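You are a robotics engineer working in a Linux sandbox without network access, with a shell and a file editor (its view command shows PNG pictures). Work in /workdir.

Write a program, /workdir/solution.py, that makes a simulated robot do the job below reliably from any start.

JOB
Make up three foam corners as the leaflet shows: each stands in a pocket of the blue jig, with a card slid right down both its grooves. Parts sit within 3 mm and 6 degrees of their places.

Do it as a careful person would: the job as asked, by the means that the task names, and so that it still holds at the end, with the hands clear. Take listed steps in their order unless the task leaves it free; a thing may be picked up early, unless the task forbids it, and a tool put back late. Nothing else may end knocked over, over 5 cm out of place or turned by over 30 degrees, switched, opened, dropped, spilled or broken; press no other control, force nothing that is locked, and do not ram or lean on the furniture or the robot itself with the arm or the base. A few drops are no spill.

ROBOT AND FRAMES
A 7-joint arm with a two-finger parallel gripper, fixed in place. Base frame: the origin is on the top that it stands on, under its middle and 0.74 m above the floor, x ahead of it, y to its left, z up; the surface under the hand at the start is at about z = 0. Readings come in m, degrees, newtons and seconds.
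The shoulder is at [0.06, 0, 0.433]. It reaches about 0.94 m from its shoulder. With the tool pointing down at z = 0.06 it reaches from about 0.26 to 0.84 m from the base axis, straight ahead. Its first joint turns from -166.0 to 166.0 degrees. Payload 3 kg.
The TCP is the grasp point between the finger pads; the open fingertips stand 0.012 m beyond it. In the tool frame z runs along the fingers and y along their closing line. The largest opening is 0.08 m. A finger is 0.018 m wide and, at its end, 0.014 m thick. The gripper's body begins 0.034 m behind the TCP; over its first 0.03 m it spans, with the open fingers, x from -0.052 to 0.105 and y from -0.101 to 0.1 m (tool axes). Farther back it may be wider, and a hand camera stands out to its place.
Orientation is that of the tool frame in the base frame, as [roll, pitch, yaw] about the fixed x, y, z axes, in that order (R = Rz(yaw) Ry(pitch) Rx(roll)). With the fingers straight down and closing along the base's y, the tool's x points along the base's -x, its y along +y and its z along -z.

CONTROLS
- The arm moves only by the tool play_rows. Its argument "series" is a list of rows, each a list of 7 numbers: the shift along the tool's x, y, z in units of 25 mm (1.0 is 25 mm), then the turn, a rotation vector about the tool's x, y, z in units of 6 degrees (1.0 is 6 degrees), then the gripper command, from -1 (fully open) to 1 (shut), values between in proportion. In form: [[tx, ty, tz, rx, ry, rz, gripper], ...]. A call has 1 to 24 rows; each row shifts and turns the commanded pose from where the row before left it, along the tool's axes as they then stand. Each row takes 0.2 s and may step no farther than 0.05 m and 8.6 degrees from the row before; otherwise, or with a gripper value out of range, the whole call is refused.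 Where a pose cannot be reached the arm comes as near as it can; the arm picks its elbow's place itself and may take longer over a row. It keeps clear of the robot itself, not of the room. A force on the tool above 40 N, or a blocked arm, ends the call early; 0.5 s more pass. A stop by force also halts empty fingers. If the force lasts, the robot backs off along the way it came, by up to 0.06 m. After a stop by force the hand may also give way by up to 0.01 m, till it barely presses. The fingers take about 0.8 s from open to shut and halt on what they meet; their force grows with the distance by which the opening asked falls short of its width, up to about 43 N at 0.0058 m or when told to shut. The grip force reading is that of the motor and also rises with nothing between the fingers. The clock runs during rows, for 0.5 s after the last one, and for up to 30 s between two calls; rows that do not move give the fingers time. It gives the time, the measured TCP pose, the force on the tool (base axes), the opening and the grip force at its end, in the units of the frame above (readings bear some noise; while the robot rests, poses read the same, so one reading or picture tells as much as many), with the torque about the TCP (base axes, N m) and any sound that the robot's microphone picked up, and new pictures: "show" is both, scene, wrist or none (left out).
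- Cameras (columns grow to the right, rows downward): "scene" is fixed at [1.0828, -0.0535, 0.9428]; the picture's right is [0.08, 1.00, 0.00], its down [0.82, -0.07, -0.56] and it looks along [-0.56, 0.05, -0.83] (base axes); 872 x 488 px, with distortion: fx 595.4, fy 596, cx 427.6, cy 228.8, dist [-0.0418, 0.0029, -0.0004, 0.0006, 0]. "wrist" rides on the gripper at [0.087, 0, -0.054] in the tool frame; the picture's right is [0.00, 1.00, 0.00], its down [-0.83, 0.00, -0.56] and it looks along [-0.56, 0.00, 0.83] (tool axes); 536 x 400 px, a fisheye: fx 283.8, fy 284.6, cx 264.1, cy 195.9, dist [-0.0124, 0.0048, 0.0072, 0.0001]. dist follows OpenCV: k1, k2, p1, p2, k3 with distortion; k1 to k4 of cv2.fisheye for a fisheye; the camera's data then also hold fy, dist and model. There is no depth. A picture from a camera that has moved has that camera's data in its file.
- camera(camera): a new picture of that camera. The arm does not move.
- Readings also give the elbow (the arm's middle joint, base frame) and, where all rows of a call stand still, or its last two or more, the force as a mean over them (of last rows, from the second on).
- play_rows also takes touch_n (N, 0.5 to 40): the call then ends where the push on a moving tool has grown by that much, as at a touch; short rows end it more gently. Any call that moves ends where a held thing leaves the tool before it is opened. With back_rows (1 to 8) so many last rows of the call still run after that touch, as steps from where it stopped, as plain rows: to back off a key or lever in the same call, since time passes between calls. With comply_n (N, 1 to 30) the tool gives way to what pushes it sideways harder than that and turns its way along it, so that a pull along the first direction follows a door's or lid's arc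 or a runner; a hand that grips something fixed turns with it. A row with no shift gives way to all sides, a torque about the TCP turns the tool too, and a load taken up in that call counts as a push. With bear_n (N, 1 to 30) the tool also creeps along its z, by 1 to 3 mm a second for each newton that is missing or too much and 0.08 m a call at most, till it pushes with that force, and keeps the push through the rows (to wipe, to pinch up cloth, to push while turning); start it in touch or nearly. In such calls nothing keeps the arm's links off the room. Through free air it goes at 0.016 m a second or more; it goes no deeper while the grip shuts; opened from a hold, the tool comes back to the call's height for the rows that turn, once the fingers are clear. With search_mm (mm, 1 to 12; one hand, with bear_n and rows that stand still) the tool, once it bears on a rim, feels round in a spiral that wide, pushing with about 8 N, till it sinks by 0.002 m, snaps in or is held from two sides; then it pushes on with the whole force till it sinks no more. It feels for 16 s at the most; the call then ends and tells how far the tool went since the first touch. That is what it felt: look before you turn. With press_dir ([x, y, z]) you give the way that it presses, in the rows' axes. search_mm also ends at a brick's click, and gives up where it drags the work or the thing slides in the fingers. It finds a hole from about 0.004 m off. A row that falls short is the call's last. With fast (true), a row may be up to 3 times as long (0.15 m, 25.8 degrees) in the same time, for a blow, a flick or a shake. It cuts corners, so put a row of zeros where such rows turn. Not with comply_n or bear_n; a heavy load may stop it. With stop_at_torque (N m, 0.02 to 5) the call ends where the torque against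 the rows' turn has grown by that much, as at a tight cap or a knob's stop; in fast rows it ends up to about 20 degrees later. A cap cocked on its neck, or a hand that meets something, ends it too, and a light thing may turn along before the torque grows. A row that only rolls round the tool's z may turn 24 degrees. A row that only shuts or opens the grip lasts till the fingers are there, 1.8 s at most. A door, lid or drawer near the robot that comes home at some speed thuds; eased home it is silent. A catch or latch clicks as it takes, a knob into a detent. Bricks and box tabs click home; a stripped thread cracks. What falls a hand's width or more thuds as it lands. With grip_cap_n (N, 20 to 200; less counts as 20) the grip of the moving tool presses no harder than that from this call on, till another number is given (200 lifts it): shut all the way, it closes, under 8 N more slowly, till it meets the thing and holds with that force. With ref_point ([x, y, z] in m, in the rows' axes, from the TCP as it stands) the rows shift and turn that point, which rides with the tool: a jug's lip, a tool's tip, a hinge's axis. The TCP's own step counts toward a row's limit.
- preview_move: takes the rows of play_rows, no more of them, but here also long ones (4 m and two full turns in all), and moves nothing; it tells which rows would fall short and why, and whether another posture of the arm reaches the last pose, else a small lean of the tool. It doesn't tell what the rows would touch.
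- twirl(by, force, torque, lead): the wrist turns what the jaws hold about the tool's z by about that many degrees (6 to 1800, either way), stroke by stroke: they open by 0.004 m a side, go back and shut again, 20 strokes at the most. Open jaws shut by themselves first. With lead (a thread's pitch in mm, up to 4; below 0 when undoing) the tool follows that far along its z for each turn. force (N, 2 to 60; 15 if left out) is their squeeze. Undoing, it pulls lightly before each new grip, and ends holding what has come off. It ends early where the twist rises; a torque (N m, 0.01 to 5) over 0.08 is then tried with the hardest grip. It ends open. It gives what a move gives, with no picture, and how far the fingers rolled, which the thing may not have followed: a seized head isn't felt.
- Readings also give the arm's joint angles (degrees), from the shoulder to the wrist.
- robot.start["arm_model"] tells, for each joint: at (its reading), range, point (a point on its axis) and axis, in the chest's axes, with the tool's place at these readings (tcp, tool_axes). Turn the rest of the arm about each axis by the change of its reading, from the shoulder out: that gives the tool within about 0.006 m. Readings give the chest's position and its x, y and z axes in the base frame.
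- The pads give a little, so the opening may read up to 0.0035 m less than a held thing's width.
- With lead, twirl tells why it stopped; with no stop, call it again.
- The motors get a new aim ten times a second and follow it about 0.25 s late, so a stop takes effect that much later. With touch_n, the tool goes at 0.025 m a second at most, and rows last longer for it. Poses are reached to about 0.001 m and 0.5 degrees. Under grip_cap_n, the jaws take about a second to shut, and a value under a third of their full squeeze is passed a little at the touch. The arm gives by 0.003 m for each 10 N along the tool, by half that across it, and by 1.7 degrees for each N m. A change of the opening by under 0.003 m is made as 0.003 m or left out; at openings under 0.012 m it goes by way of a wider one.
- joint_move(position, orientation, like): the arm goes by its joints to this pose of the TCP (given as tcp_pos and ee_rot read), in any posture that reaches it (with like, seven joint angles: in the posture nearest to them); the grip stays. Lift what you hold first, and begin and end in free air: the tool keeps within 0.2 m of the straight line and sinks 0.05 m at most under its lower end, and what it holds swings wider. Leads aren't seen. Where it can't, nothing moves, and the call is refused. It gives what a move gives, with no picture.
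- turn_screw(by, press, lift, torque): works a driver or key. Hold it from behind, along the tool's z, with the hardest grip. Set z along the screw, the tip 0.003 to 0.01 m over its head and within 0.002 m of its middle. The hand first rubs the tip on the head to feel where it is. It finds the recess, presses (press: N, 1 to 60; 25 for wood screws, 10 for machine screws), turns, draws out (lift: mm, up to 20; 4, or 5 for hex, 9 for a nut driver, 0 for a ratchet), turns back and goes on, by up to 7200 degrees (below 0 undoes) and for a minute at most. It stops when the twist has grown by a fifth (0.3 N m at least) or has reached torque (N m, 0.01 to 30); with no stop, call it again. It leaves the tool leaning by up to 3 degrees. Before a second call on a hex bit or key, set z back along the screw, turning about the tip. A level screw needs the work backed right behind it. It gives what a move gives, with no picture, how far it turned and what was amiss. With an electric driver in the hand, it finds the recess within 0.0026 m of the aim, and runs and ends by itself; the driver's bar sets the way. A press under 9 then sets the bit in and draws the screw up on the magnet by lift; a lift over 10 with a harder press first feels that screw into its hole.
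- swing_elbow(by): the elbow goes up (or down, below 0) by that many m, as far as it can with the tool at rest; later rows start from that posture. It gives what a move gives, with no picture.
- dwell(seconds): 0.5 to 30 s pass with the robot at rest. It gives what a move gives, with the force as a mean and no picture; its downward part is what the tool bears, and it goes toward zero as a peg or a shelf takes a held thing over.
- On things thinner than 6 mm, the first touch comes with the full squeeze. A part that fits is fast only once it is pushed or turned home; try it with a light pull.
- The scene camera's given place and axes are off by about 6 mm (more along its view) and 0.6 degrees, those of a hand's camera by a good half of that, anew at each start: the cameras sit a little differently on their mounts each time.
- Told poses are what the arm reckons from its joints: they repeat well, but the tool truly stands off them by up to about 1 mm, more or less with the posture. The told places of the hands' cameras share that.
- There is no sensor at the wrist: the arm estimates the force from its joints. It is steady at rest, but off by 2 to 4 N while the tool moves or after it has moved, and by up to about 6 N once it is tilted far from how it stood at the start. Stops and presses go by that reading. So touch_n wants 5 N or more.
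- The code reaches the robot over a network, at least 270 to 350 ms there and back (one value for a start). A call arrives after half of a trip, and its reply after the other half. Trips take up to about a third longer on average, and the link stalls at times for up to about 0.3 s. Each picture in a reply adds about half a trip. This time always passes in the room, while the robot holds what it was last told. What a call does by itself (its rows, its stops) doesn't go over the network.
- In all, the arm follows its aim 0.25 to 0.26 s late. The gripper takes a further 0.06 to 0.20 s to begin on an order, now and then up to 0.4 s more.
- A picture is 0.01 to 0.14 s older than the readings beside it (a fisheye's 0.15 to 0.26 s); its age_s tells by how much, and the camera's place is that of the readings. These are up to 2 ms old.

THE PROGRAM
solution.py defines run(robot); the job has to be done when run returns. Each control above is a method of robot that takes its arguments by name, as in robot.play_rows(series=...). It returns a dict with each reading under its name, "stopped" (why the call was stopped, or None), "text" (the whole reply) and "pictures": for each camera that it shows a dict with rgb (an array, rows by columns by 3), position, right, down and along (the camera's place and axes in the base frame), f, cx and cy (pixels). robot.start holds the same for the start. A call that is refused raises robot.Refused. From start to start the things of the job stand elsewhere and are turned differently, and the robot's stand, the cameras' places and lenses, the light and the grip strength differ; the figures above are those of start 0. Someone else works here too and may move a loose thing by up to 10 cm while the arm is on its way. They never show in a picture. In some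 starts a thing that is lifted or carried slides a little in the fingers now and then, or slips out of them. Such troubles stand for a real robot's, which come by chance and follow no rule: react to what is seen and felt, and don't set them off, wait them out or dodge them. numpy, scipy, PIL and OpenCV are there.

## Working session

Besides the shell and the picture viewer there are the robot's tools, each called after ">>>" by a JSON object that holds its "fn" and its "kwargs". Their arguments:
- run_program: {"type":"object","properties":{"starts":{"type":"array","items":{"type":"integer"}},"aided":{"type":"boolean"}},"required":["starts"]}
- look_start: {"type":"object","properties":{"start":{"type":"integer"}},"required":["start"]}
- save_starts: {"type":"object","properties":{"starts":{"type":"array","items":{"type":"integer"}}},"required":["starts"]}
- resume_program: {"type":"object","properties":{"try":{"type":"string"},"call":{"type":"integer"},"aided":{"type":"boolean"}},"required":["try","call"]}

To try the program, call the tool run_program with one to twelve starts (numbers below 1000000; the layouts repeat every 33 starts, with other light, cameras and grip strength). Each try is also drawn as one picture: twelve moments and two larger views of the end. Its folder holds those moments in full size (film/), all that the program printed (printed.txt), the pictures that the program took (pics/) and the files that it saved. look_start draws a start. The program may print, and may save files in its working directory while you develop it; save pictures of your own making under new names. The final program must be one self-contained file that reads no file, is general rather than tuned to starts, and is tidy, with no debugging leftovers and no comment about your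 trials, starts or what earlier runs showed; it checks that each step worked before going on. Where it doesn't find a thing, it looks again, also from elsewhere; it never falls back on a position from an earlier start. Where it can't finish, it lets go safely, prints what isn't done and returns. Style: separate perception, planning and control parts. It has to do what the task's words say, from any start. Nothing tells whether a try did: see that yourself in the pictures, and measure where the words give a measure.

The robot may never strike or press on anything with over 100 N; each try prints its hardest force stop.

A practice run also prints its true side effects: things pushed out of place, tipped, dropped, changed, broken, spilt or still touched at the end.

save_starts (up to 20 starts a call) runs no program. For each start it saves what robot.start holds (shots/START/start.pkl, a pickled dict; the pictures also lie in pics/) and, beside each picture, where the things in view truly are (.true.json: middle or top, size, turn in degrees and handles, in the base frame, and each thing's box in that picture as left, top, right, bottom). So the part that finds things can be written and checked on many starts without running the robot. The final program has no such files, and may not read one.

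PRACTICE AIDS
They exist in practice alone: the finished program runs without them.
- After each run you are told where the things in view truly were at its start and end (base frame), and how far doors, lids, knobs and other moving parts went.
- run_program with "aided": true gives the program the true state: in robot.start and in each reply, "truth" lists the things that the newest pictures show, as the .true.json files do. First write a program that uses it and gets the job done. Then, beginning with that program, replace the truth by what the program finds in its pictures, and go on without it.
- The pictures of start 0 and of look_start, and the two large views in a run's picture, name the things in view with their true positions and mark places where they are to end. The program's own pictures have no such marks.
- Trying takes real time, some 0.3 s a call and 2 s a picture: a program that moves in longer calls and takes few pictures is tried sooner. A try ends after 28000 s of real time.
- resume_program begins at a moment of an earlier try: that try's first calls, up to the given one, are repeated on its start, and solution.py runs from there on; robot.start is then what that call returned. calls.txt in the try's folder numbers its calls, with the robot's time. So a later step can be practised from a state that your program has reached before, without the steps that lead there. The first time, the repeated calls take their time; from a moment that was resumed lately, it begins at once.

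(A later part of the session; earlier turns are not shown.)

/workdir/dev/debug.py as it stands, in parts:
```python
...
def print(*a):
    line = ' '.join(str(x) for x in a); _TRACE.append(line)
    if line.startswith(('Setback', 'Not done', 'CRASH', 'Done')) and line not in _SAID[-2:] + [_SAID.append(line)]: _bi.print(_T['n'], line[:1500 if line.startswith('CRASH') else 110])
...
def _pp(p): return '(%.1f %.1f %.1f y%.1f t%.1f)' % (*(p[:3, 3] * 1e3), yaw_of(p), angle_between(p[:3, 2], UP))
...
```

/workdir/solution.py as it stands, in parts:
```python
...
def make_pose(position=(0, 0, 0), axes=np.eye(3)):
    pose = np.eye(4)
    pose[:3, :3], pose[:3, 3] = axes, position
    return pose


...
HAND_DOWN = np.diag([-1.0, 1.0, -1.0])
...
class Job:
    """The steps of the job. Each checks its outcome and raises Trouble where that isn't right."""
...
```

>>> {"fn": "run_program", "kwargs": {"starts": [1,18,9], "aided": true}}

```text
start 1: the program ran to its end; ended at 341 s after 139 calls; force stops 0; side effects: none; picture: runs/043_start1/film.png
truly, at the start (base frame, m): corner jig middle [0.388, 0.298, 0.015], turned -55.0 degrees; grooved foam corner middle [0.742, 0.226, 0.056], turned -177.0 degrees; kraft facing card middle [0.117, 0.344, 0.047], turned 180.0 degrees; kraft facing card middle [0.117, 0.285, 0.047], turned 180.0 degrees; grooved foam corner middle [0.616, 0.23, 0.056], turned -89.0 degrees; kraft facing card middle [0.117, 0.234, 0.047], turned 180.0 degrees; kraft facing card middle [0.033, 0.34, 0.047], turned 180.0 degrees; grooved foam corner middle [0.701, 0.424, 0.055], turned 18.0 degrees; kraft facing card middle [0.033, 0.285, 0.047], turned 180.0 degrees; kraft facing card middle [0.033, 0.23, 0.047], turned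 180.0 degrees; card stand middle [0.075, 0.287, 0.012], turned 180.0 degrees
truly, at the end (base frame, m): corner jig middle [0.388, 0.298, 0.015], turned -55.0 degrees; grooved foam corner middle [0.388, 0.293, 0.064], turned -55.0 degrees; kraft facing card middle [0.117, 0.344, 0.047], turned 180.0 degrees; kraft facing card middle [0.117, 0.285, 0.047], turned 180.0 degrees; grooved foam corner middle [0.323, 0.386, 0.064], turned -55.0 degrees; kraft facing card middle [0.117, 0.234, 0.047], turned 180.0 degrees; kraft facing card middle [0.033, 0.34, 0.047], turned 180.0 degrees; grooved foam corner middle [0.701, 0.424, 0.055], turned 18.0 degrees; kraft facing card middle [0.033, 0.285, 0.047], turned 180.0 degrees; kraft facing card middle [0.033, 0.23, 0.047], turned 180.0 degrees; corner board middle [0.68, 0.289, 0.003], turned 179.0 degrees; corner leaflet middle [0.389, -0.03, 0.133], turned 173.0 degrees; card stand middle [0.075, 0.287, 0.012], turned 180.0 degrees
17 Done lift_corner 0.02 0 0
39 Done stray corner v3/12 0.83 t94 err [1.1 0.5 0.2] -49.7 [([532, 447, 24], 94), ([701, 424, 55], 5)]
40 Done tip_corner
54 Done stray corner v3/15 0.87 t5 err [0.8 0.2 0.1] -0.2 [([542, 354, 55], 5), ([701, 424, 55], 5)]
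54 Done lift_corner 0.02 0 5
73 Done D True
75 Done lift_corner 0.02 0 1
95 Done stray corner v3/26 0.86 t90 err [ 1.3 -0.7  0.3] 1. [([639, 202, 51], 90), ([701, 424, 55], 5)]
96 Done lift_corner 0.029500000000000002 59 45
105 Done rest_corner
118 Done lift_corner 0.02 0 1
139 Done B True

start 18: the program ran to its end; ended at 324 s after 140 calls; force stops 0; side effects: none; picture: runs/043_start18/film.png
truly, at the start (base frame, m): corner jig middle [0.494, -0.123, 0.015], turned -96.0 degrees; grooved foam corner middle [0.721, -0.422, 0.056], turned 137.0 degrees; kraft facing card middle [0.326, 0.09, 0.047], turned 135.0 degrees; kraft facing card middle [0.285, 0.049, 0.047], turned 135.0 degrees; grooved foam corner middle [0.636, -0.328, 0.056], turned -135.0 degrees; kraft facing card middle [0.248, 0.012, 0.047], turned 135.0 degrees; kraft facing card middle [0.264, 0.147, 0.047], turned 135.0 degrees; grooved foam corner middle [0.77, -0.29, 0.056], turned 46.0 degrees; kraft facing card middle [0.225, 0.108, 0.047], turned 135.0 degrees; kraft facing card middle [0.186, 0.069, 0.047], turned 135.0 degrees; card stand middle [0.256, 0.079, 0.012], turned 135.0 degrees
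truly, at the end (base frame, m): corner jig middle [0.494, -0.123, 0.015], turned -96.0 degrees; grooved foam corner middle [0.721, -0.422, 0.056], turned 137.0 degrees; kraft facing card middle [0.326, 0.09, 0.047], turned 135.0 degrees; kraft facing card middle [0.285, 0.049, 0.047], turned 135.0 degrees; grooved foam corner middle [0.503, -0.014, 0.064], turned -96.0 degrees; kraft facing card middle [0.248, 0.012, 0.047], turned 135.0 degrees; kraft facing card middle [0.264, 0.147, 0.047], turned 135.0 degrees; grooved foam corner middle [0.49, -0.126, 0.064], turned -96.0 degrees; kraft facing card middle [0.225, 0.108, 0.047], turned 135.0 degrees; kraft facing card middle [0.186, 0.069, 0.047], turned 135.0 degrees; card stand middle [0.256, 0.079, 0.012], turned 135.0 degrees; corner leaflet middle [0.239, -0.345, 0.133], turned 147.0 degrees; corner board middle [0.723, -0.333, 0.003], turned 133.0 degrees
17 Done lift_corner 0.02 0 0
40 Done stray corner v3/12 0.82 t90 err [ 0.2  0.  -0. ] -4 [([675, -112, 21], 90)]
41 Done tip_corner
55 Done stray corner v3/15 0.85 t5 err [-0.1 -0.   0.4] 0. [([612, -193, 53], 5)]
55 Done lift_corner 0.02 0 5
74 Done D True
76 Done lift_corner 0.02 0 1
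99 Done stray corner v3/26 0.89 t90 err [-0.1  0.2  0.3] -0 [([654, -261, 51], 90)]
100 Done lift_corner 0.029500000000000002 59 45
109 Done rest_corner
123 Done lift_corner 0.02 0 0
140 Done B True

start 9: the program ran to its end; ended at 348 s after 155 calls; force stops 0; side effects: none; picture: runs/043_start9/film.png
truly, at the start (base frame, m): corner jig middle [0.387, 0.333, 0.015], turned 92.0 degrees; grooved foam corner middle [0.784, 0.264, 0.056], turned 168.0 degrees; kraft facing card middle [0.167, 0.394, 0.047], turned 180.0 degrees; kraft facing card middle [0.167, 0.335, 0.047], turned 180.0 degrees; grooved foam corner middle [0.663, 0.301, 0.056], turned -104.0 degrees; kraft facing card middle [0.167, 0.284, 0.047], turned 180.0 degrees; kraft facing card middle [0.083, 0.39, 0.047], turned 180.0 degrees; grooved foam corner middle [0.8, 0.471, 0.054], turned -18.0 degrees; kraft facing card middle [0.083, 0.335, 0.047], turned 180.0 degrees; kraft facing card middle [0.083, 0.28, 0.047], turned 180.0 degrees; card stand middle [0.125, 0.337, 0.012], turned 180.0 degrees; corner leaflet middle [0.397, 0.002, 0.133], turned 175.0 degrees; corner board middle [0.741, 0.341, 0.003], turned 164.0 degrees
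truly, at the end (base frame, m): corner jig middle [0.387, 0.333, 0.015], turned 92.0 degrees; grooved foam corner middle [0.391, 0.336, 0.064], turned 91.0 degrees; kraft facing card middle [0.167, 0.394, 0.047], turned 180.0 degrees; kraft facing card middle [0.167, 0.335, 0.047], turned 180.0 degrees; grooved foam corner middle [0.394, 0.223, 0.064], turned 92.0 degrees; kraft facing card middle [0.167, 0.284, 0.047], turned 180.0 degrees; kraft facing card middle [0.083, 0.39, 0.047], turned 180.0 degrees; grooved foam corner middle [0.8, 0.471, 0.054], turned -18.0 degrees; kraft facing card middle [0.083, 0.335, 0.047], turned 180.0 degrees; kraft facing card middle [0.083, 0.28, 0.047], turned 180.0 degrees; corner leaflet middle [0.397, 0.002, 0.133], turned 175.0 degrees; card stand middle [0.125, 0.337, 0.012], turned 180.0 degrees; corner board middle [0.741, 0.341, 0.003], turned 164.0 degrees
20 Done lift_corner 0.02 0 0
43 Done stray corner v3/12 0.84 t90 err [-0.6 -0.2 -0.3] -4 [([549, 349, 21], 90), ([800, 471, 54], 6)]
44 Done tip_corner
56 Done stray corner v3/15 0.92 t0 err [-1.3 -0.1  0.2] -0 [([800, 471, 54], 6)]
56 Done lift_corner 0.02 0 0
75 Done D True
79 Done lift_corner 0.02 3 0
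115 Done stray corner v3/26 0.86 t94 err [-1.3  0.2  0.4] -0 [([562, 327, 48], 94), ([800, 471, 54], 6)]
116 Done lift_corner 0.029500000000000002 59 49
125 Done rest_corner
138 Done lift_corner 0.02 0 4
155 Done B True
```

```bash
cd /workdir && cat > dev/exp7b.py <<'EOF'
_MODES = 'DD'
_pt, _force = plan_tipping, [False]
def plan_tipping(*a):
    if _force[0] and _sys._getframe(1).f_code.co_name == 'pick_corner':
        _force[0] = False; return None
    return _pt(*a)
_tu = _tumble
def _tumble(*a):
    _tu(*a); _force[0] = True
_sc = Job.steer_corner
def _steer(s, foam, way):
    print('Done steer', _pp(foam), [_pp(p @ make_pose(axes=HAND_DOWN)) for p in way]); _bi.print([_pp(p @ make_pose(axes=HAND_DOWN)) for p in way]); return _sc(s, foam, way)
Job.steer_corner = _steer
_ps = plan_saddle
def plan_saddle(reach, foam, edge, things):
    import random
    global plan_tipping
    old = plan_tipping; n = [0]
    def picky(*a):
        n[0] += 1
        return old(*a) if n[0] > 25 else None
    plan_tipping = picky
    try: return _ps(reach, foam, edge, things)
    finally: plan_tipping = old
EOF
cat src/*.py dev/debug.py dev/exp7.py dev/exp7b.py > solution.py
```

```text
(no output)
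```

>>> {"fn": "run_program", "kwargs": {"starts": [22,9], "aided": true}}

```text
start 22: the program ran to its end; ended at 286 s after 114 calls; force stops 0; side effects: none; picture: runs/044_start22/film.png
truly, at the start (base frame, m): corner jig middle [0.433, 0.37, 0.015], turned 77.0 degrees; grooved foam corner middle [0.846, 0.331, 0.056], turned -170.0 degrees; kraft facing card middle [0.217, 0.394, 0.047], turned 180.0 degrees; kraft facing card middle [0.217, 0.335, 0.047], turned 180.0 degrees; grooved foam corner middle [0.72, 0.32, 0.056], turned -82.0 degrees; kraft facing card middle [0.217, 0.284, 0.047], turned 180.0 degrees; kraft facing card middle [0.133, 0.39, 0.047], turned 180.0 degrees; grooved foam corner middle [0.77, 0.45, 0.056], turned 99.0 degrees; kraft facing card middle [0.133, 0.335, 0.047], turned 180.0 degrees; kraft facing card middle [0.133, 0.28, 0.047], turned 180.0 degrees; corner leaflet middle [0.539, 0.038, 0.133], turned -177.0 degrees; corner board middle [0.777, 0.386, 0.003], turned -174.0 degrees; card stand middle [0.175, 0.337, 0.012], turned 180.0 degrees
truly, at the end (base frame, m): corner jig middle [0.433, 0.37, 0.015], turned 77.0 degrees; grooved foam corner middle [0.846, 0.331, 0.056], turned -170.0 degrees; kraft facing card middle [0.217, 0.394, 0.047], turned 180.0 degrees; kraft facing card middle [0.217, 0.335, 0.047], turned 180.0 degrees; grooved foam corner middle [0.412, 0.263, 0.064], turned 77.0 degrees; kraft facing card middle [0.217, 0.284, 0.047], turned 180.0 degrees; kraft facing card middle [0.133, 0.39, 0.047], turned 180.0 degrees; grooved foam corner middle [0.437, 0.372, 0.064], turned 77.0 degrees; kraft facing card middle [0.133, 0.335, 0.047], turned 180.0 degrees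; kraft facing card middle [0.133, 0.28, 0.047], turned 180.0 degrees; card stand middle [0.175, 0.337, 0.012], turned 180.0 degrees; corner leaflet middle [0.539, 0.038, 0.133], turned -177.0 degrees; corner board middle [0.777, 0.386, 0.003], turned -174.0 degrees
21 Done lift_corner 0.02 0 0
29 Done setup failed no place for the experiment
41 Done D True
44 Done lift_corner 0.02 26 12
66 Done stray corner v3/18 0.96 t90 err [-1.   0.2  0.1] -4 [([658, 361, 27], 90)]
66 Done steer (696.1 330.0 27.1 y-173.9 t90.0) ['(660.6 357.8 70.7 y-38.6 t0.0)', '(660.6 357.8 70.7 y-68.6 t0.0)
['(660.6 357.8 70.7 y-38.6 t0.0)', '(660.6 357.8 70.7 y-68.6 t0.0)', '(623.4 343.2 70.7 y-68.6 t0.0)', '(623.4 343.2 70.7 y-68.6 t0.0)']
79 Done stray corner v3/21 0.96 t91 err [-1.   0.1 -0.1] -5 [([624, 350, 25], 91)]
80 Done tip_corner
94 Done stray corner v3/24 0.90 t4 err [-0.6 -0.  -0.1] -0 [([644, 269, 55], 4)]
94 Done lift_corner 0.02 3 4
114 Done D True

start 9: the program ran to its end; ended at 421 s after 168 calls; force stops 0; side effects: none; picture: runs/044_start9/film.png
truly, at the start (base frame, m): corner jig middle [0.387, 0.333, 0.015], turned 92.0 degrees; grooved foam corner middle [0.784, 0.264, 0.056], turned 168.0 degrees; kraft facing card middle [0.167, 0.394, 0.047], turned 180.0 degrees; kraft facing card middle [0.167, 0.335, 0.047], turned 180.0 degrees; grooved foam corner middle [0.663, 0.301, 0.056], turned -104.0 degrees; kraft facing card middle [0.167, 0.284, 0.047], turned 180.0 degrees; kraft facing card middle [0.083, 0.39, 0.047], turned 180.0 degrees; grooved foam corner middle [0.8, 0.471, 0.054], turned -18.0 degrees; kraft facing card middle [0.083, 0.335, 0.047], turned 180.0 degrees; kraft facing card middle [0.083, 0.28, 0.047],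 turned 180.0 degrees; card stand middle [0.125, 0.337, 0.012], turned 180.0 degrees; corner leaflet middle [0.397, 0.002, 0.133], turned 175.0 degrees; corner board middle [0.741, 0.341, 0.003], turned 164.0 degrees
truly, at the end (base frame, m): corner jig middle [0.387, 0.333, 0.015], turned 92.0 degrees; grooved foam corner middle [0.389, 0.336, 0.064], turned 92.0 degrees; kraft facing card middle [0.167, 0.394, 0.047], turned 180.0 degrees; kraft facing card middle [0.167, 0.335, 0.047], turned 180.0 degrees; grooved foam corner middle [0.393, 0.224, 0.064], turned 91.0 degrees; kraft facing card middle [0.167, 0.284, 0.047], turned 180.0 degrees; kraft facing card middle [0.083, 0.39, 0.047], turned 180.0 degrees; grooved foam corner middle [0.809, 0.473, 0.055], turned -15.0 degrees; kraft facing card middle [0.083, 0.335, 0.047], turned 180.0 degrees; corner leaflet middle [0.397, 0.002, 0.133], turned 175.0 degrees; card stand middle [0.125, 0.337, 0.012], turned 180.0 degrees; corner board middle [0.759, 0.34, 0.003], turned 162.0 degrees
20 Done lift_corner 0.02 0 0
42 Done stray corner v3/12 0.87 t90 err [-0.4 -0.   0. ] -4 [([547, 353, 21], 90), ([800, 471, 54], 6)]
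42 Done steer (516.7 393.0 21.0 y-8.3 t90.1) ['(543.7 356.9 64.6 y126.7 t0.0)', '(543.7 356.9 64.6 y126.7 t0.0)',
['(543.7 356.9 64.6 y126.7 t0.0)', '(543.7 356.9 64.6 y126.7 t0.0)', '(575.8 380.9 64.6 y126.7 t0.0)', '(575.8 380.9 64.6 y156.7 t0.0)']
63 Done stray corner v3/15 0.96 t90 err [-0.8  0.2  0.1] -4 [([581, 378, 21], 90), ([809, 473, 55], 6)]
64 Done tip_corner
77 Done stray corner v3/18 0.88 t0 err [-1.2 -0.2  0.5] 0. [([809, 473, 55], 6)]
77 Done lift_corner 0.02 0 0
96 Done D True
99 Done lift_corner 0.02 3 0
122 Done stray corner v3/29 0.89 t89 err [-1.3  0.4  0.1] -3 [([485, 523, 28], 90), ([809, 473, 55], 6)]
122 Done steer (525.2 495.6 27.6 y-159.2 t89.4) ['(494.2 529.0 70.8 y146.2 t0.0)', '(494.2 529.0 70.8 y146.2 t0.0)
['(494.2 529.0 70.8 y146.2 t0.0)', '(494.2 529.0 70.8 y146.2 t0.0)', '(472.0 495.8 70.8 y146.2 t0.0)', '(472.0 495.8 70.8 y116.2 t0.0)']
136 Done stray corner v3/32 0.97 t90 err [-1.   0.1 -0. ] -3 [([486, 524, 28], 90), ([809, 473, 55], 6)]
137 Done tip_corner
150 Done stray corner v3/35 0.88 t0 err [-0.8 -0.1  0.3] 0. [([809, 473, 55], 6)]
150 Done lift_corner 0.02 3 0
168 Done D True
```

```bash
cd /workdir && (cat src/*.py dev/debug.py dev/inject.py; echo "_INJ = dict(kind='card', which=(1,4), rows=(1,34))") > solution.py
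```

```text
(no output)
```

>>> {"fn": "run_program", "kwargs": {"starts": [2,5,8,11,14,17], "aided": true}}

```text
start 2: the program ran to its end; ended at 945 s after 477 calls; force stops 0; side effects: none; picture: runs/045_start2/film.png
truly, at the start (base frame, m): corner jig middle [0.421, 0.312, 0.015], turned 93.0 degrees; grooved foam corner middle [0.846, 0.168, 0.056], turned -16.0 degrees; kraft facing card middle [0.167, 0.344, 0.047], turned 180.0 degrees; kraft facing card middle [0.167, 0.285, 0.047], turned 180.0 degrees; grooved foam corner middle [0.655, 0.226, 0.056], turned -91.0 degrees; kraft facing card middle [0.167, 0.234, 0.047], turned 180.0 degrees; kraft facing card middle [0.083, 0.34, 0.047], turned 180.0 degrees; grooved foam corner middle [0.74, 0.416, 0.055], turned -6.0 degrees; kraft facing card middle [0.083, 0.285, 0.047], turned 180.0 degrees; kraft facing card middle [0.083, 0.23, 0.047], turned 180.0 degrees; card stand middle [0.125, 0.287, 0.012], turned 180.0 degrees; corner leaflet middle [0.464, -0.008, 0.133], turned 177.0 degrees
truly, at the end (base frame, m): corner jig middle [0.421, 0.312, 0.015], turned 93.0 degrees; grooved foam corner middle [0.424, 0.317, 0.064], turned 93.0 degrees; kraft facing card middle [0.531, 0.251, 0.001], turned -86.0 degrees; kraft facing card middle [0.441, 0.18, 0.073], turned 2.0 degrees; grooved foam corner middle [0.429, 0.203, 0.064], turned 93.0 degrees; kraft facing card middle [0.399, 0.326, 0.073], turned 93.0 degrees; kraft facing card middle [0.405, 0.213, 0.073], turned 93.0 degrees; grooved foam corner middle [0.564, 0.353, 0.054], turned 94.0 degrees; kraft facing card middle [0.448, 0.385, 0.03], turned -12.0 degrees; kraft facing card middle [0.436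, 0.294, 0.073], turned 3.0 degrees; card stand middle [0.125, 0.287, 0.012], turned 179.0 degrees
50 Setback DROP card [408. 213. 214.]
50 Setback: the held thing left the tool (injected).
63 Done stray g card v3/18 0.92 t89 err [0.1 1.  0.2] 2.2 [([531, 251, 1], 90)]
63 Done restock False
95 Done stray g card v3/25 0.81 t90 err [-0.1  0.8 -0.1] 2. [([531, 251, 1], 90), ([165, 258, 47], 4)]
157 Done stray g card v3/39 0.81 t90 err [-0.2  0.6  0.1] -2 [([531, 251, 1], 90), ([167, 278, 47], 4)]
168 Setback DROP card [403. 328. 214.]
168 Setback: the held thing left the tool (injected).
179 Done stray g card v3/44 0.93 t91 err [ 0.3  0.6 -1.8] 2. [([531, 251, 1], 90), ([165, 316, 47], 4), ([403, 312
179 Done restock False
220 Done stray g card v3/52 0.82 t90 err [0.  0.7 0. ] 1.9 [([531, 251, 1], 90), ([442, 352, 32], 92)]
277 Setback: the corner doesn't go down into its pocket.
475 Not done: the corner in pocket 3 isn't made up.

start 5: the program ran to its end; ended at 544 s after 262 calls; force stops 0; side effects: none; picture: runs/045_start5/film.png
truly, at the start (base frame, m): corner jig middle [0.464, 0.358, 0.015], turned 157.0 degrees; grooved foam corner middle [0.858, 0.275, 0.056], turned -176.0 degrees; kraft facing card middle [0.217, 0.394, 0.047], turned 180.0 degrees; kraft facing card middle [0.217, 0.335, 0.047], turned 180.0 degrees; grooved foam corner middle [0.732, 0.277, 0.056], turned -88.0 degrees; kraft facing card middle [0.217, 0.284, 0.047], turned 180.0 degrees; kraft facing card middle [0.133, 0.39, 0.047], turned 180.0 degrees; grooved foam corner middle [0.778, 0.49, 0.054], turned 44.0 degrees; kraft facing card middle [0.133, 0.335, 0.047], turned 180.0 degrees; kraft facing card middle [0.133, 0.28, 0.047], turned 180.0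 degrees; corner leaflet middle [0.489, 0.034, 0.133], turned -173.0 degrees
truly, at the end (base frame, m): corner jig middle [0.464, 0.358, 0.015], turned 157.0 degrees; grooved foam corner middle [0.463, 0.363, 0.064], turned 158.0 degrees; kraft facing card middle [0.549, 0.302, 0.073], turned 158.0 degrees; kraft facing card middle [0.444, 0.345, 0.073], turned 158.0 degrees; grooved foam corner middle [0.568, 0.32, 0.064], turned 158.0 degrees; kraft facing card middle [0.34, 0.388, 0.073], turned 158.0 degrees; kraft facing card middle [0.594, 0.321, 0.073], turned 68.0 degrees; grooved foam corner middle [0.358, 0.406, 0.064], turned 157.0 degrees; kraft facing card middle [0.489, 0.365, 0.073], turned 68.0 degrees; kraft facing card middle [0.385, 0.407, 0.073], turned 68.0 degrees; card stand middle [0.175, 0.338, 0.012], turned -179.0 degrees
157 Setback DROP card [486. 366. 190.]
157 Setback: the held thing left the tool (injected).
261 Done: three corners are made up.

start 8: the program ran to its end; ended at 1294 s after 574 calls; force stops 10, the hardest at 40 N; side effects: none; picture: runs/045_start8/film.png
truly, at the start (base frame, m): corner jig middle [0.549, -0.054, 0.015], turned -134.0 degrees; grooved foam corner middle [0.759, -0.392, 0.056], turned 123.0 degrees; kraft facing card middle [0.438, 0.127, 0.047], turned 140.0 degrees; kraft facing card middle [0.401, 0.082, 0.047], turned 140.0 degrees; grooved foam corner middle [0.699, -0.282, 0.056], turned -149.0 degrees; kraft facing card middle [0.367, 0.043, 0.047], turned 140.0 degrees; kraft facing card middle [0.372, 0.178, 0.047], turned 140.0 degrees; grooved foam corner middle [0.882, -0.252, 0.057], turned -95.0 degrees; kraft facing card middle [0.337, 0.136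, 0.047], turned 140.0 degrees; kraft facing card middle [0.301, 0.094, 0.047], turned 140.0 degrees; card stand middle [0.37, 0.11, 0.012], turned 140.0 degrees; corner leaflet middle [0.317, -0.32, 0.133], turned 127.0 degrees
truly, at the end (base frame, m): corner jig middle [0.549, -0.054, 0.015], turned -134.0 degrees; grooved foam corner middle [0.545, -0.056, 0.064], turned -134.0 degrees; kraft facing card middle [0.633, 0.004, 0.073], turned 46.0 degrees; kraft facing card middle [0.554, -0.08, 0.073], turned 46.0 degrees; grooved foam corner middle [0.623, 0.028, 0.064], turned -134.0 degrees; kraft facing card middle [0.554, -0.032, 0.073], turned -44.0 degrees; kraft facing card middle [0.632, 0.053, 0.073], turned 137.0 degrees; grooved foam corner middle [0.466, -0.136, 0.064], turned -134.0 degrees; kraft facing card middle [0.476, -0.16, 0.073], turned 46.0 degrees; kraft facing card middle [0.475, -0.111, 0.073], turned -44.0 degrees; card stand middle [0.37, 0.111, 0.012], turned 105.0 degrees
54 Setback DROP card [631.   4. 195.]
54 Setback: the held thing left the tool (injected).
141 Setback DROP card [408. 137. 225.]
154 Done stray g card v3/38 0.89 t89 err [0.5 0.6 0.7] 28.1 [([432, 173, 18], 90), ([317, 111, 47], 4)]
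172 Done stray g card v3/41 0.89 t66 err [0.  0.6 0.8] 1.1 [([450, 186, 17], 113), ([320, 113, 47], 4)]
185 Done stray g card v3/44 0.86 t68 err [0.1 0.4 0.8] 2.0 [([449, 186, 17], 112), ([319, 112, 47], 4)]
198 Done stray g card v3/47 0.86 t114 err [0.2 0.1 0.6] -0.6 [([449, 186, 17], 113), ([319, 112, 47], 4)]
210 Done stray g card v3/50 0.85 t66 err [0.4 0.3 0.6] -1.1 [([448, 185, 17], 114), ([319, 112, 47], 4)]
223 Done stray g card v3/53 0.83 t114 err [0.6 0.1 0.4] 1.1 [([448, 185, 17], 114), ([319, 112, 47], 4)]
235 Done stray g card v3/56 0.86 t114 err [0.1 0.2 0.6] 1.2 [([448, 185, 17], 114), ([319, 112, 47], 4)]
247 Done stray g card v3/59 0.85 t65 err [0.3 0.6 0.7] -1.0 [([447, 184, 17], 114), ([318, 111, 47], 4)]
253 Done restock False
329 Done stray g card v3/78 0.85 t113 err [0.  0.  1.4] 0.0 [([478, 233, 16], 112), ([353, 153, 47], 4)]
345 Done stray g card v3/81 0.89 t105 err [ 0.1  0.7 -0. ] 18 [([585, 139, 15], 104), ([418, 129, 47], 4)]
358 Done stray g card v3/84 0.90 t80 err [-0.3  0.5 -0.1] -1 [([557, 122, 14], 99), ([388, 138, 47], 4)]
372 Done stray g card v3/87 0.91 t89 err [ 0.3 -0.2  0. ] 2. [([580, 141, 1], 90), ([388, 138, 47], 4)]
385 Done stray g card v3/90 0.91 t90 err [-0.3 -0.3  0.6] -3 [([565, 125, 1], 90), ([380, 139, 47], 4)]
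400 Done stray g card v3/93 0.92 t90 err [ 0.3 -0.5 -0.7] -1 [([601, 163, 1], 90), ([380, 139, 47], 4)]
400 Done restock False
408 Setback: the card stand wasn't where it had been.
417 Done stray g card v3/99 0.91 t89 err [ 0.5 -0.3 -0.3] -2 [([601, 163, 1], 90), ([380, 139, 47], 4)]
431 Done stray g card v3/102 0.92 t89 err [ 0.2 -0.4 -0.2] -2 [([562, 203, 1], 90), ([380, 139, 47], 4)]
438 Setback: stopped in row 1: the force on the tool passed its limit at 40 N (the readings are from after the sto
450 Done stray g card v3/106 0.91 t89 err [-0.   0.1 -0.4] -1 [([563, 203, 1], 90), ([380, 139, 47], 4)]
465 Done stray g card v3/109 0.93 t91 err [ 0.3  0.4 -0.3] 0. [([563, 203, 1], 90), ([380, 139, 47], 4)]
478 Done stray g card v3/112 0.91 t90 err [-0.   0.1 -0.7] -0 [([563, 203, 1], 90), ([380, 139, 47], 4)]
500 Done restock True
572 Done: three corners are made up.

start 11: the program ran to its end; ended at 904 s after 385 calls; force stops 0; side effects: none; picture: runs/045_start11/film.png
truly, at the start (base frame, m): corner jig middle [0.447, 0.365, 0.015], turned 73.0 degrees; grooved foam corner middle [0.837, 0.265, 0.056], turned 166.0 degrees; kraft facing card middle [0.228, 0.391, 0.047], turned 161.0 degrees; kraft facing card middle [0.209, 0.336, 0.047], turned 161.0 degrees; grooved foam corner middle [0.718, 0.306, 0.056], turned -106.0 degrees; kraft facing card middle [0.192, 0.287, 0.047], turned 161.0 degrees; kraft facing card middle [0.148, 0.415, 0.047], turned 161.0 degrees; grooved foam corner middle [0.817, 0.404, 0.056], turned 75.0 degrees; kraft facing card middle [0.13, 0.363, 0.047], turned 161.0 degrees; kraft facing card middle [0.112, 0.311, 0.047], turned 161.0 degrees; card stand middle [0.17, 0.351, 0.012], turned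 161.0 degrees; corner leaflet middle [0.528, 0.023, 0.133], turned 169.0 degrees
truly, at the end (base frame, m): corner jig middle [0.447, 0.365, 0.015], turned 73.0 degrees; grooved foam corner middle [0.452, 0.366, 0.064], turned 73.0 degrees; kraft facing card middle [0.398, 0.277, 0.073], turned 73.0 degrees; kraft facing card middle [0.432, 0.383, 0.073], turned 73.0 degrees; grooved foam corner middle [0.418, 0.26, 0.064], turned 73.0 degrees; kraft facing card middle [0.456, 0.34, 0.073], turned 163.0 degrees; kraft facing card middle [0.421, 0.234, 0.073], turned 163.0 degrees; grooved foam corner middle [0.483, 0.477, 0.064], turned 73.0 degrees; kraft facing card middle [0.352, 0.356, 0.04], turned 162.0 degrees; kraft facing card middle [0.464, 0.495, 0.073], turned 73.0 degrees; card stand middle [0.169, 0.352, 0.012], turned 160.0 degrees
52 Setback DROP card [403. 276. 214.]
52 Setback: the held thing left the tool (injected).
138 Setback DROP card [379. 358. 226.]
157 Done restock False
212 Done stray g card v3/54 0.45 t63 err [ 1.4 -0.4 -2.8] -0 [([352, 356, 40], 64)]
215 Done stray g card v4/55 0.55 t116 err [ 1.7 -0.6 -3.2] -1 [([352, 356, 40], 64)]
219 Done stray g card v5/56 0.73 t117 err [ 1.6 -0.5 -3.4] -0 [([352, 356, 40], 64)]
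219 Done restock False
257 Done stray g card v5/65 0.76 t64 err [ 1.3 -0.4 -3.3] -1 [([352, 356, 40], 64)]
263 Done stray g card v3/68 0.77 t64 err [ 1.2  0.6 -2.1] 3. [([352, 356, 40], 64)]
276 Done stray g card v5/73 0.85 t64 err [ 1.   0.3 -1.5] -2 [([352, 356, 40], 64)]
292 Done restock False
292 Setback: no card is left in the stand.
349 Done stray g card v3/99 0.78 t69 err [ 3.  -0.4  0.5] 4. [([352, 356, 40], 64)]
364 Done stray g card v5/104 0.84 t63 err [ 0.7  0.1 -1.6] -1 [([352, 356, 40], 64)]
379 Done restock False
379 Setback: no card is left in the stand.
383 Not done: the corner in pocket 3 isn't made up.

start 14: the program ran to its end; ended at 2745 s after 1083 calls; force stops 29, the hardest at 68 N; side effects: fc card1 on the floor; picture: runs/045_start14/film.png
truly, at the start (base frame, m): corner jig middle [0.429, 0.357, 0.015], turned 140.0 degrees; grooved foam corner middle [0.87, 0.263, 0.056], turned 119.0 degrees; kraft facing card middle [0.167, 0.394, 0.047], turned 180.0 degrees; kraft facing card middle [0.167, 0.335, 0.047], turned 180.0 degrees; grooved foam corner middle [0.682, 0.277, 0.056], turned -88.0 degrees; kraft facing card middle [0.167, 0.284, 0.047], turned 180.0 degrees; kraft facing card middle [0.083, 0.39, 0.047], turned 180.0 degrees; grooved foam corner middle [0.745, 0.401, 0.056], turned 93.0 degrees; kraft facing card middle [0.083, 0.335, 0.047], turned 180.0 degrees; kraft facing card middle [0.083, 0.28, 0.047], turned 180.0 degrees; card stand middle [0.125, 0.337, 0.012], turned 180.0 degrees; corner leaflet middle [0.426, 0.001, 0.133], turned -166.0 degrees
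truly, at the end (base frame, m): corner jig middle [0.429, 0.357, 0.015], turned 140.0 degrees; grooved foam corner middle [0.342, 0.433, 0.064], turned 140.0 degrees; kraft facing card middle [0.13, 0.581, -0.739], turned -158.0 degrees; kraft facing card middle [0.54, 0.282, 0.073], turned 50.0 degrees; grooved foam corner middle [0.515, 0.289, 0.064], turned 140.0 degrees; kraft facing card middle [0.099, 0.454, 0.047], turned -161.0 degrees; kraft facing card middle [0.493, 0.278, 0.073], turned 140.0 degrees; grooved foam corner middle [0.429, 0.361, 0.064], turned 140.0 degrees; kraft facing card middle [0.004, 0.489, 0.024], turned -161.0 degrees; kraft facing card middle [0.017, 0.425, 0.047], turned -161.0 degrees; card stand middle [0.04, 0.491, 0.012], turned -161.0 degrees
t at 40 N (the readings are from after the sto
813 Done stray g card v3/171 0.76 t116 err [0.3 0.1 0.5] 0.5 [([130, 581, -739], 90), ([92, 448, 47], 4), ([7, 500
819 Setback: the fingers met something on the way to the stray card.
834 Done stray g card v3/175 0.70 t115 err [ 0.7 -0.4  0.4] 1. [([130, 581, -739], 90), ([93, 431, 47], 4), ([5, 4
837 Setback: stopped in row 4: the force on the tool passed its limit at 41 N (the readings are from after the sto
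852 Done stray g card v3/179 0.76 t64 err [ 0.4  0.3 -0.3] -2 [([130, 581, -739], 90), ([92, 435, 47], 4), ([5, 48
855 Setback: the arm fell short.
872 Done stray g card v3/183 0.73 t116 err [ 0.2  1.1 -0.1] 0. [([130, 581, -739], 90), ([5, 476, 24], 65), ([10, 
879 Setback: the fingers met something on the way to the stray card.
894 Done stray g card v3/187 0.81 t64 err [ 0.5  0.9 -0.9] -2 [([130, 581, -739], 90), ([4, 462, 24], 65), ([12, 3
911 Done stray g card v3/190 0.80 t116 err [ 0.4  0.3 -0.7] 1. [([130, 581, -739], 90), ([96, 449, 47], 4), ([7, 4
915 Setback: the arm fell short.
930 Done stray g card v3/194 0.71 t64 err [-0.1  0.3  0.4] -0 [([130, 581, -739], 90), ([7, 488, 24], 65), ([14, 4
936 Setback: the fingers met something on the way to the stray card.
948 Done stray g card v3/198 0.80 t116 err [ 0.7  0.6 -0.8] 1. [([130, 581, -739], 90), ([99, 427, 47], 4), ([7, 4
951 Setback: the arm fell short.
965 Done stray g card v3/202 0.78 t64 err [0.3 0.3 0.9] -0.3 [([130, 581, -739], 90), ([100, 422, 47], 4), ([7, 46
982 Done stray g card v3/205 0.76 t116 err [ 0.5  0.9 -0.4] 1. [([130, 581, -739], 90), ([6, 500, 24], 65)]
986 Setback: the arm fell short.
998 Done stray g card v3/209 0.75 t64 err [ 0.4  0.7 -0.1] -1 [([130, 581, -739], 90), ([98, 448, 47], 4), ([6, 49
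1004 Setback: the fingers met something on the way to the stray card.
1017 Done stray g card v3/213 0.76 t64 err [-0.3  0.2  0.1] 0. [([130, 581, -739], 90), ([101, 434, 47], 4), ([7, 4
1035 Done stray g card v3/217 0.74 t116 err [ 0.3  0.7 -0. ] 0. [([130, 581, -739], 90), ([101, 432, 47], 4), ([6, 
1056 Done stray g card v3/221 0.78 t64 err [ 0.7 -0.1  1.3] -0 [([130, 581, -739], 90), ([104, 421, 47], 4), ([7, 4
1073 Done stray g card v3/224 0.82 t65 err [ 1.  -0.5  0.3] -2 [([130, 581, -739], 90), ([4, 489, 24], 65), ([17, 4
1077 Setback: stopped in row 6: the force on the tool passed its limit at 40 N (the readings are from after the sto
1081 Not done: the corner in pocket 2 isn't made up; the corner in pocket 3 isn't made up.

start 17: the program ran to its end; ended at 1678 s after 727 calls; force stops 4, the hardest at 40 N; side effects: none; picture: runs/045_start17/film.png
truly, at the start (base frame, m): corner jig middle [0.465, 0.337, 0.015], turned -180.0 degrees; grooved foam corner middle [0.88, 0.249, 0.056], turned -111.0 degrees; kraft facing card middle [0.217, 0.394, 0.047], turned 180.0 degrees; kraft facing card middle [0.217, 0.335, 0.047], turned 180.0 degrees; grooved foam corner middle [0.732, 0.277, 0.056], turned -88.0 degrees; kraft facing card middle [0.217, 0.284, 0.047], turned 180.0 degrees; kraft facing card middle [0.133, 0.39, 0.047], turned 180.0 degrees; grooved foam corner middle [0.778, 0.466, 0.056], turned -48.0 degrees; kraft facing card middle [0.133, 0.335, 0.047], turned 180.0 degrees; kraft facing card middle [0.133, 0.28, 0.047], turned 180.0 degrees; card stand middle [0.175, 0.337, 0.012], turned 180.0 degrees
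truly, at the end (base frame, m): corner jig middle [0.465, 0.337, 0.015], turned -180.0 degrees; grooved foam corner middle [0.347, 0.34, 0.064], turned 180.0 degrees; kraft facing card middle [0.565, 0.317, 0.073], turned 0.0 degrees; kraft facing card middle [0.451, 0.317, 0.073], turned -1.0 degrees; grooved foam corner middle [0.576, 0.34, 0.064], turned 180.0 degrees; kraft facing card middle [0.485, 0.351, 0.073], turned 89.0 degrees; kraft facing card middle [0.599, 0.352, 0.073], turned 90.0 degrees; grooved foam corner middle [0.461, 0.34, 0.064], turned 179.0 degrees; kraft facing card middle [0.432, 0.466, 0.001], turned -32.0 degrees; kraft facing card middle [0.336, 0.316, 0.073], turned -180.0 degrees; card stand middle [0.176, 0.337, 0.012], turned -178.0 degrees
 Done stray g card v3/21 0.83 t90 err [ 0.8 -1.3  0. ] 0. [([216, 464, 1], 90)]
91 Done stray g card v3/24 0.81 t90 err [ 0.3 -1.1  0. ] 0. [([216, 464, 1], 90)]
107 Done stray g card v3/27 0.89 t91 err [ 1.  -0.8 -0.2] -0 [([180, 510, 1], 90)]
123 Done stray g card v3/30 0.87 t89 err [ 1.  -0.6  0.2] 0. [([151, 536, 1], 90)]
138 Done stray g card v3/33 0.86 t90 err [ 1.  -1.  -0.1] -0 [([151, 537, 1], 90)]
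160 Done restock True
169 Setback DROP card [217. 416. 178.]
169 Setback: stopped in row 5: the held thing left the tool; the commanded pose is now the measured one.
182 Done stray g card v3/40 0.73 t92 err [ 0.5 -0.7  1.4] 1. [([215, 383, 25], 90)]
199 Done stray g card v3/43 0.85 t90 err [ 0.2 -1.3 -0.1] -0 [([197, 463, 1], 90)]
214 Done stray g card v3/46 0.90 t91 err [ 0.4 -0.8 -0.4] -0 [([170, 535, 1], 90)]
227 Done stray g card v3/49 0.88 t91 err [ 0.7 -0.8 -0.4] 0. [([170, 536, 1], 90)]
240 Done stray g card v3/52 0.87 t90 err [ 0.6 -1.1 -0.6] 0. [([170, 537, 1], 90)]
262 Done restock True
390 Setback DROP card [482. 350. 212.]
390 Setback: the held thing left the tool (injected).
399 Done stray g card v3/83 0.92 t88 err [-0.5 -1.1  1. ] 0. [([565, 317, 73], 180), ([432, 466, 1], 90)]
399 Done restock False
475 Done stray g card v3/102 0.85 t90 err [ 0.1 -1.3 -0.2] -0 [([565, 317, 73], 180), ([432, 466, 1], 90), ([134, 
509 Done stray g card v3/109 0.88 t90 err [ 0.2 -1.2 -0.3] 0. [([565, 317, 73], 180), ([432, 466, 1], 90)]
515 Done stray g card v3/112 0.90 t91 err [-0.4 -0.9  0.5] -0 [([565, 317, 73], 180), ([432, 466, 1], 90)]
539 Done stray g card v3/121 0.53 t47 err [-44.8 -18.6  41.8] [([565, 317, 73], 180), ([432, 466, 1], 90)]
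542 Done stray g card v4/122 0.90 t91 err [ 0.3 -1.4  0.4] -2 [([565, 317, 73], 180), ([432, 466, 1], 90)]
549 Done stray g card v3/125 0.87 t89 err [-0.3  0.  -0. ] 1. [([565, 317, 73], 180), ([432, 466, 1], 90)]
597 Done restock False
597 Setback: no card is left in the stand.
624 Done stray g card v3/151 0.87 t90 err [ 0.1 -1.  -0.2] -0 [([565, 317, 73], 180), ([432, 466, 1], 90)]
630 Done stray g card v3/154 0.91 t91 err [-0.5 -1.   0.5] -1 [([565, 317, 73], 180), ([432, 466, 1], 90)]
652 Done stray g card v3/163 0.33 t132 err [-43.2 -18.1  40.9] [([565, 317, 73], 180), ([432, 466, 1], 90)]
668 Done stray g card v3/169 0.89 t89 err [-0.2  0.1  0.1] 1. [([565, 317, 73], 180), ([432, 466, 1], 90)]
717 Done restock False
717 Setback: no card is left in the stand.
725 Not done: the corner in pocket 3 isn't made up.
```

```bash
cd /workdir && for d in runs/0[2-4]*_start*; do f=$d/trace.txt; [ -f $f ] && grep -n "left the tool" $f | grep -v -i "injected" | grep STOP | while IFS= read -r line; do n=$(echo "$line" | cut -d: -f1); echo "$d $(echo "$line" | cut -d: -f2- | cut -c1-95) | prev: $(sed -n "1,$((n-1))p" $f | grep -E '^[0-9]+ [0-9]+s' | tail -1 | grep -oE 'w[0-9.]+ ')"; done; done | sed 's/runs.//' | cut -c1-150
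```

```text
029_start15 30 73s move<travel<seat_corner n12 p[589.3 357.4 225.2] r[179.9, 0.2, -77.9] w0.0 F[0.3, -0.7,  | prev: w19.6 
029_start4 122 262s move<travel<face_wall n17 p[217.9 333.2 225. ] r[179.8, 0.2, -36.4] w0.0 F[0.0, -1.0,  | prev: w0.9 
029_start4 179 396s move<pick_card<face_wall n5 p[117.9 402.2 178.1] r[-179.9, 0.2, -1.9] w0.0 F[2.0, -1.1 | prev: w1.5 
029_start4 277 629s move<travel<face_wall n20 p[178.4 377.8 224.5] r[179.9, 0.2, -23.1] w0.0 F[-0.8, 0.3,  | prev: w1.5 
029_start8 51 110s move<travel<face_wall n18 p[453.3 144.4 225.3] r[-179.9, 0.0, -40.4] w0.0 F[0.3, -0.6,  | prev: w1.5 
030_start18 34 86s move<travel<carry_corner n16 p[543.1 -55.3 263.9] r[178.7, -0.8, -134.6] w0.0 F[0.8, -0. | prev: w18.6 
033_start18 43 116s move<run n5 p[ 657.3 -155.3   99.2] r[-175.8, -0.2, -129.6] w0.0 F[1.6, 1.6, 1.1] q[-25 | prev: w23.8 
034_start18 54 144s move<back_up<press_and_drag n2 p[ 681.8 -163.4   80.2] r[179.6, 0.3, -116.4] w65.3 F[0. | prev: w67.3 
034_start25 96 266s move<back_up<press_and_drag n2 p[653.7 196.8  81.5] r[-179.9, 0.0, 167.4] w65.9 F[-2.5, | prev: w66.6 
037_start27 125 241s move<line_up<face_wall n1 p[520.9 382.7 212. ] r[-179.6, 0.1, -65.5] w0.0 F[-0.6, -0.3 | prev: w0.0 
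037_start27 267 592s move<carry_corner<seat_corner n24 p[504.1 243.7 137.6] r[-179.7, 0.3, -71.0] w0.0 F[-0 | prev: w19.6 
039_start23 289 605s move<travel<look_at n22 p[158.5 345.3 209.7] r[-179.9, -3.8, 167.7] w0.0 F[0.4, 1.7, - | prev: w0.2 
039_start24 48 114s move<draw_card<pick_card n5 p[166.2 416.9 142.6] r[180.0, 0.1, -0.2] w0.0 F[-0.5, 0.6,  | prev: w1.6 
039_start27 47 123s move<travel<face_wall n24 p[331.9 356.4 224.6] r[179.8, 0.1, -76.3] w0.0 F[-2.1, 0.1, - | prev: w1.5 
045_start17 169 398s move<draw_card<pick_card n5 p[216.8 415.5 178. ] r[179.9, -0.1, -0.2] w0.0 F[0.8, 1.9, | prev: w1.5 
```

```bash
cd /workdir && grep -E "Setback|Done|plan_drag|plan_shove" runs/045_start14/trace.txt | cut -c1-190 | head -70
```

```text
Setback DROP card [167. 416. 178.]
Setback: the held thing left the tool (injected).
Done stray g card v3/19 0.81 t89 err [ 0.5 -0.2 -0.5] 1. [([166, 382, 25], 90)]
   plan_drag ('(166.7 401.8 40.4 y-90.0 t180.0)', '(164.3 501.8 15.0 y-90.0 t180.0)', (0.008,)) 0.3s
Done stray g card v3/22 0.79 t117 err [-0.5 -0.7  0.8] -0 [([166, 412, 19], 64)]
   plan_drag ('(166.0 433.3 35.0 y0.0 t180.0)', '(141.6 530.2 15.0 y0.0 t180.0)', (0.008,)) 0.3s
Done stray g card v3/25 0.82 t117 err [-0.3 -0.6  0.9] -1 [([166, 411, 19], 64)]
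   plan_drag ('(166.2 432.4 35.1 y0.0 t180.0)', '(141.9 529.5 15.0 y0.0 t180.0)', (0.008,)) 0.3s
Done stray g card v3/28 0.80 t63 err [-0.1 -0.7  1.3] -1 [([166, 411, 19], 64)]
   plan_drag ('(166.3 432.3 35.5 y0.0 t180.0)', '(142.8 529.5 15.0 y0.0 t180.0)', (0.008,)) 0.3s
Done stray g card v3/31 0.84 t63 err [-0.  -1.   1.1] -1 [([166, 411, 19], 64)]
   plan_drag ('(166.5 432.0 35.3 y0.0 t180.0)', '(143.4 529.3 15.0 y0.0 t180.0)', (0.008,)) 0.3s
Done stray g card v3/34 0.84 t117 err [ 0.3 -0.8  0.5] 0. [([166, 411, 19], 64)]
   plan_drag ('(166.7 432.2 34.6 y0.0 t180.0)', '(140.6 528.8 15.0 y0.0 t180.0)', (0.008,)) 0.3s
Done stray g card v3/37 0.84 t117 err [-0.  -0.6  0.8] -0 [([166, 411, 19], 64)]
   plan_drag ('(166.5 432.4 35.0 y0.0 t180.0)', '(142.0 529.4 15.0 y0.0 t180.0)', (0.008,)) 0.3s
Done stray g card v3/40 0.82 t116 err [-0.2 -0.6  0.6] -1 [([166, 411, 19], 64)]
   plan_drag ('(166.3 432.4 34.7 y0.0 t180.0)', '(142.5 529.5 15.0 y0.0 t180.0)', (0.008,)) 0.3s
Done restock False
Done stray g card v3/47 0.81 t115 err [ 0.9 -0.8  0.3] 0. [([165, 413, 18], 65)]
   plan_drag ('(166.3 434.1 33.3 y0.0 t180.0)', '(166.1 534.1 15.0 y0.0 t180.0)', (0.008,)) 0.3s
Done stray g card v3/50 0.80 t115 err [-0.4 -0.5  1.9] -0 [([166, 414, 17], 66)]
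   plan_drag ('(166.2 435.5 33.9 y0.0 t180.0)', '(143.4 532.8 15.0 y0.0 t180.0)', (0.008,)) 0.3s
Done stray g card v3/53 0.82 t115 err [ 0.3 -0.6  1.5] -1 [([165, 414, 17], 66)]
   plan_drag ('(165.7 435.3 33.5 y0.0 t180.0)', '(141.9 532.5 15.0 y0.0 t180.0)', (0.008,)) 0.3s
Done stray g card v3/56 0.85 t115 err [ 0.3 -0.3  1.7] -1 [([165, 414, 17], 66)]
   plan_drag ('(165.8 435.7 33.7 y0.0 t180.0)', '(142.1 532.8 15.0 y0.0 t180.0)', (0.008,)) 0.3s
Done stray g card v3/59 0.80 t66 err [ 0.3 -1.1  1.1] -1 [([165, 415, 17], 66)]
   plan_drag ('(165.7 435.9 33.1 y0.0 t180.0)', '(142.6 533.2 15.0 y0.0 t180.0)', (0.008,)) 0.3s
Done stray g card v3/62 0.82 t65 err [ 0.  -1.2  1.6] -1 [([165, 415, 17], 66)]
   plan_drag ('(165.6 435.8 33.6 y0.0 t180.0)', '(142.1 533.0 15.0 y0.0 t180.0)', (0.008,)) 0.3s
Done stray g card v3/65 0.78 t114 err [ 0.1 -0.8  0.8] 0. [([165, 415, 17], 66)]
   plan_drag ('(165.4 436.2 32.7 y0.0 t180.0)', '(138.7 532.6 15.0 y0.0 t180.0)', (0.008,)) 0.3s
Done stray g card v3/68 0.84 t66 err [-0.1 -0.5  1.1] -1 [([165, 415, 17], 67)]
   plan_drag ('(165.4 436.5 33.0 y0.0 t180.0)', '(142.7 533.9 15.0 y0.0 t180.0)', (0.008,)) 0.3s
Done restock False
Done stray g card v3/82 0.85 t66 err [ 0.2 -0.4  0.8] -0 [([165, 416, 17], 67), ([166, 280, 47], 4)]
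   plan_drag ('(165.5 437.6 32.8 y0.0 t180.0)', '(141.1 534.5 15.0 y0.0 t180.0)', (0.008,)) 0.3s
Done stray g card v3/85 0.80 t113 err [ 0.3 -0.4  1.1] -0 [([164, 417, 16], 68), ([166, 280, 47], 4)]
   plan_drag ('(165.1 438.6 31.9 y0.0 t180.0)', '(141.6 535.8 15.0 y0.0 t180.0)', (0.008,)) 0.3s
Done stray g card v3/88 0.83 t67 err [-0.1 -1.1  1.5] -0 [([164, 418, 16], 68), ([166, 280, 47], 4)]
   plan_drag ('(164.5 438.9 32.4 y0.0 t180.0)', '(140.6 536.0 15.0 y0.0 t180.0)', (0.008,)) 0.3s
Done stray g card v3/91 0.83 t113 err [-0.  -1.1  1. ] -0 [([164, 418, 16], 68), ([166, 280, 47], 4)]
   plan_drag ('(164.5 438.9 31.9 y0.0 t180.0)', '(166.9 538.9 15.0 y0.0 t180.0)', (0.008,)) 0.4s
Done stray g card v3/94 0.83 t113 err [ 0.4 -1.   1.3] -0 [([164, 418, 16], 68), ([166, 280, 47], 4)]
   plan_drag ('(165.0 439.0 32.1 y0.0 t180.0)', '(142.1 536.3 15.0 y0.0 t180.0)', (0.008,)) 0.3s
Done stray g card v3/97 0.82 t113 err [ 0.2 -0.7  1.3] -1 [([164, 418, 16], 68), ([166, 280, 47], 4)]
   plan_drag ('(164.9 439.3 32.1 y0.0 t180.0)', '(143.1 536.9 15.0 y0.0 t180.0)', (0.008,)) 0.3s
Done stray g card v3/100 0.83 t113 err [ 0.1 -1.2  1.4] -0 [([164, 419, 16], 68), ([166, 280, 47], 4)]
   plan_drag ('(164.7 439.8 32.3 y0.0 t180.0)', '(167.8 539.7 15.0 y0.0 t180.0)', (0.008,)) 0.4s
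Done stray g card v3/103 0.84 t112 err [ 0.2 -0.1  1.5] -1 [([163, 421, 15], 69), ([166, 280, 47], 4)]
   plan_drag ('(164.4 442.9 31.3 y0.0 t180.0)', '(143.9 540.8 15.0 y0.0 t180.0)', (0.008,)) 0.3s
Done restock False
Setback DROP card [192. 383. 225.]
Setback: the held thing left the tool (injected).
Done stray g card v3/108 0.82 t89 err [-0.2 -0.5  0.7] -2 [([165, 458, 15], 69), ([165, 317, 47], 4), ([101, 364, 25], 90), ([81, 316, 47], 4)]
   plan_drag ('(102.2 383.4 41.5 y0.0 t180.0)', '(13.3 491.5 15.0 y0.0 t180.0)', (0.008,)) 0.7s
Done stray g card v3/111 0.77 t116 err [1.  0.1 0.1] 1.1 [([125, 551, 1], 73), ([26, 462, 24], 65)]
   plan_drag ('(28.8 484.1 39.3 y0.0 t180.0)', '(-3.1 546.4 15.0 y0.0 t180.0)', (0.008,)) 0.3s
Done stray g card v3/114 0.76 t65 err [ 0.4 -0.5 -0.2] -2 [([130, 581, -739], 90), ([70, 451, 47], 4), ([-3, 522, 24], 65), ([-14, 461, 47], 4)]
Setback: the fingers met something on the way to the stray card.
Done stray g card v3/118 0.80 t116 err [ 0.8  0.2 -0.1] 2. [([130, 581, -739], 90), ([67, 433, 47], 4), ([-9, 505, 24], 65), ([-17, 438, 47], 4)]
Setback: the fingers met something on the way to the stray card.
Done stray g card v3/122 0.76 t64 err [-0.   0.2  0.1] -2 [([130, 581, -739], 90), ([65, 422, 47], 4), ([-14, 489, 24], 65), ([-19, 422, 47], 4)]
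Setback: the fingers met something on the way to the stray card.
Done stray g card v3/126 0.78 t116 err [ 1.1 -0.1  0.4] 1. [([130, 581, -739], 90), ([66, 410, 47], 4), ([-18, 474, 24], 65), ([-19, 407, 47], 4)]
Setback: the arm fell short.
Done stray g card v3/130 0.82 t116 err [1.2 0.5 0.3] 0.9 [([130, 581, -739], 90), ([-19, 468, 24], 65), ([-19, 401, 47], 4)]
Setback: the fingers met something on the way to the stray card.
Done stray g card v3/140 0.82 t64 err [0.9 0.2 0.9] -0.9 [([130, 581, -739], 90), ([67, 395, 47], 4), ([-20, 453, 24], 65), ([-17, 386, 47], 4)]
```

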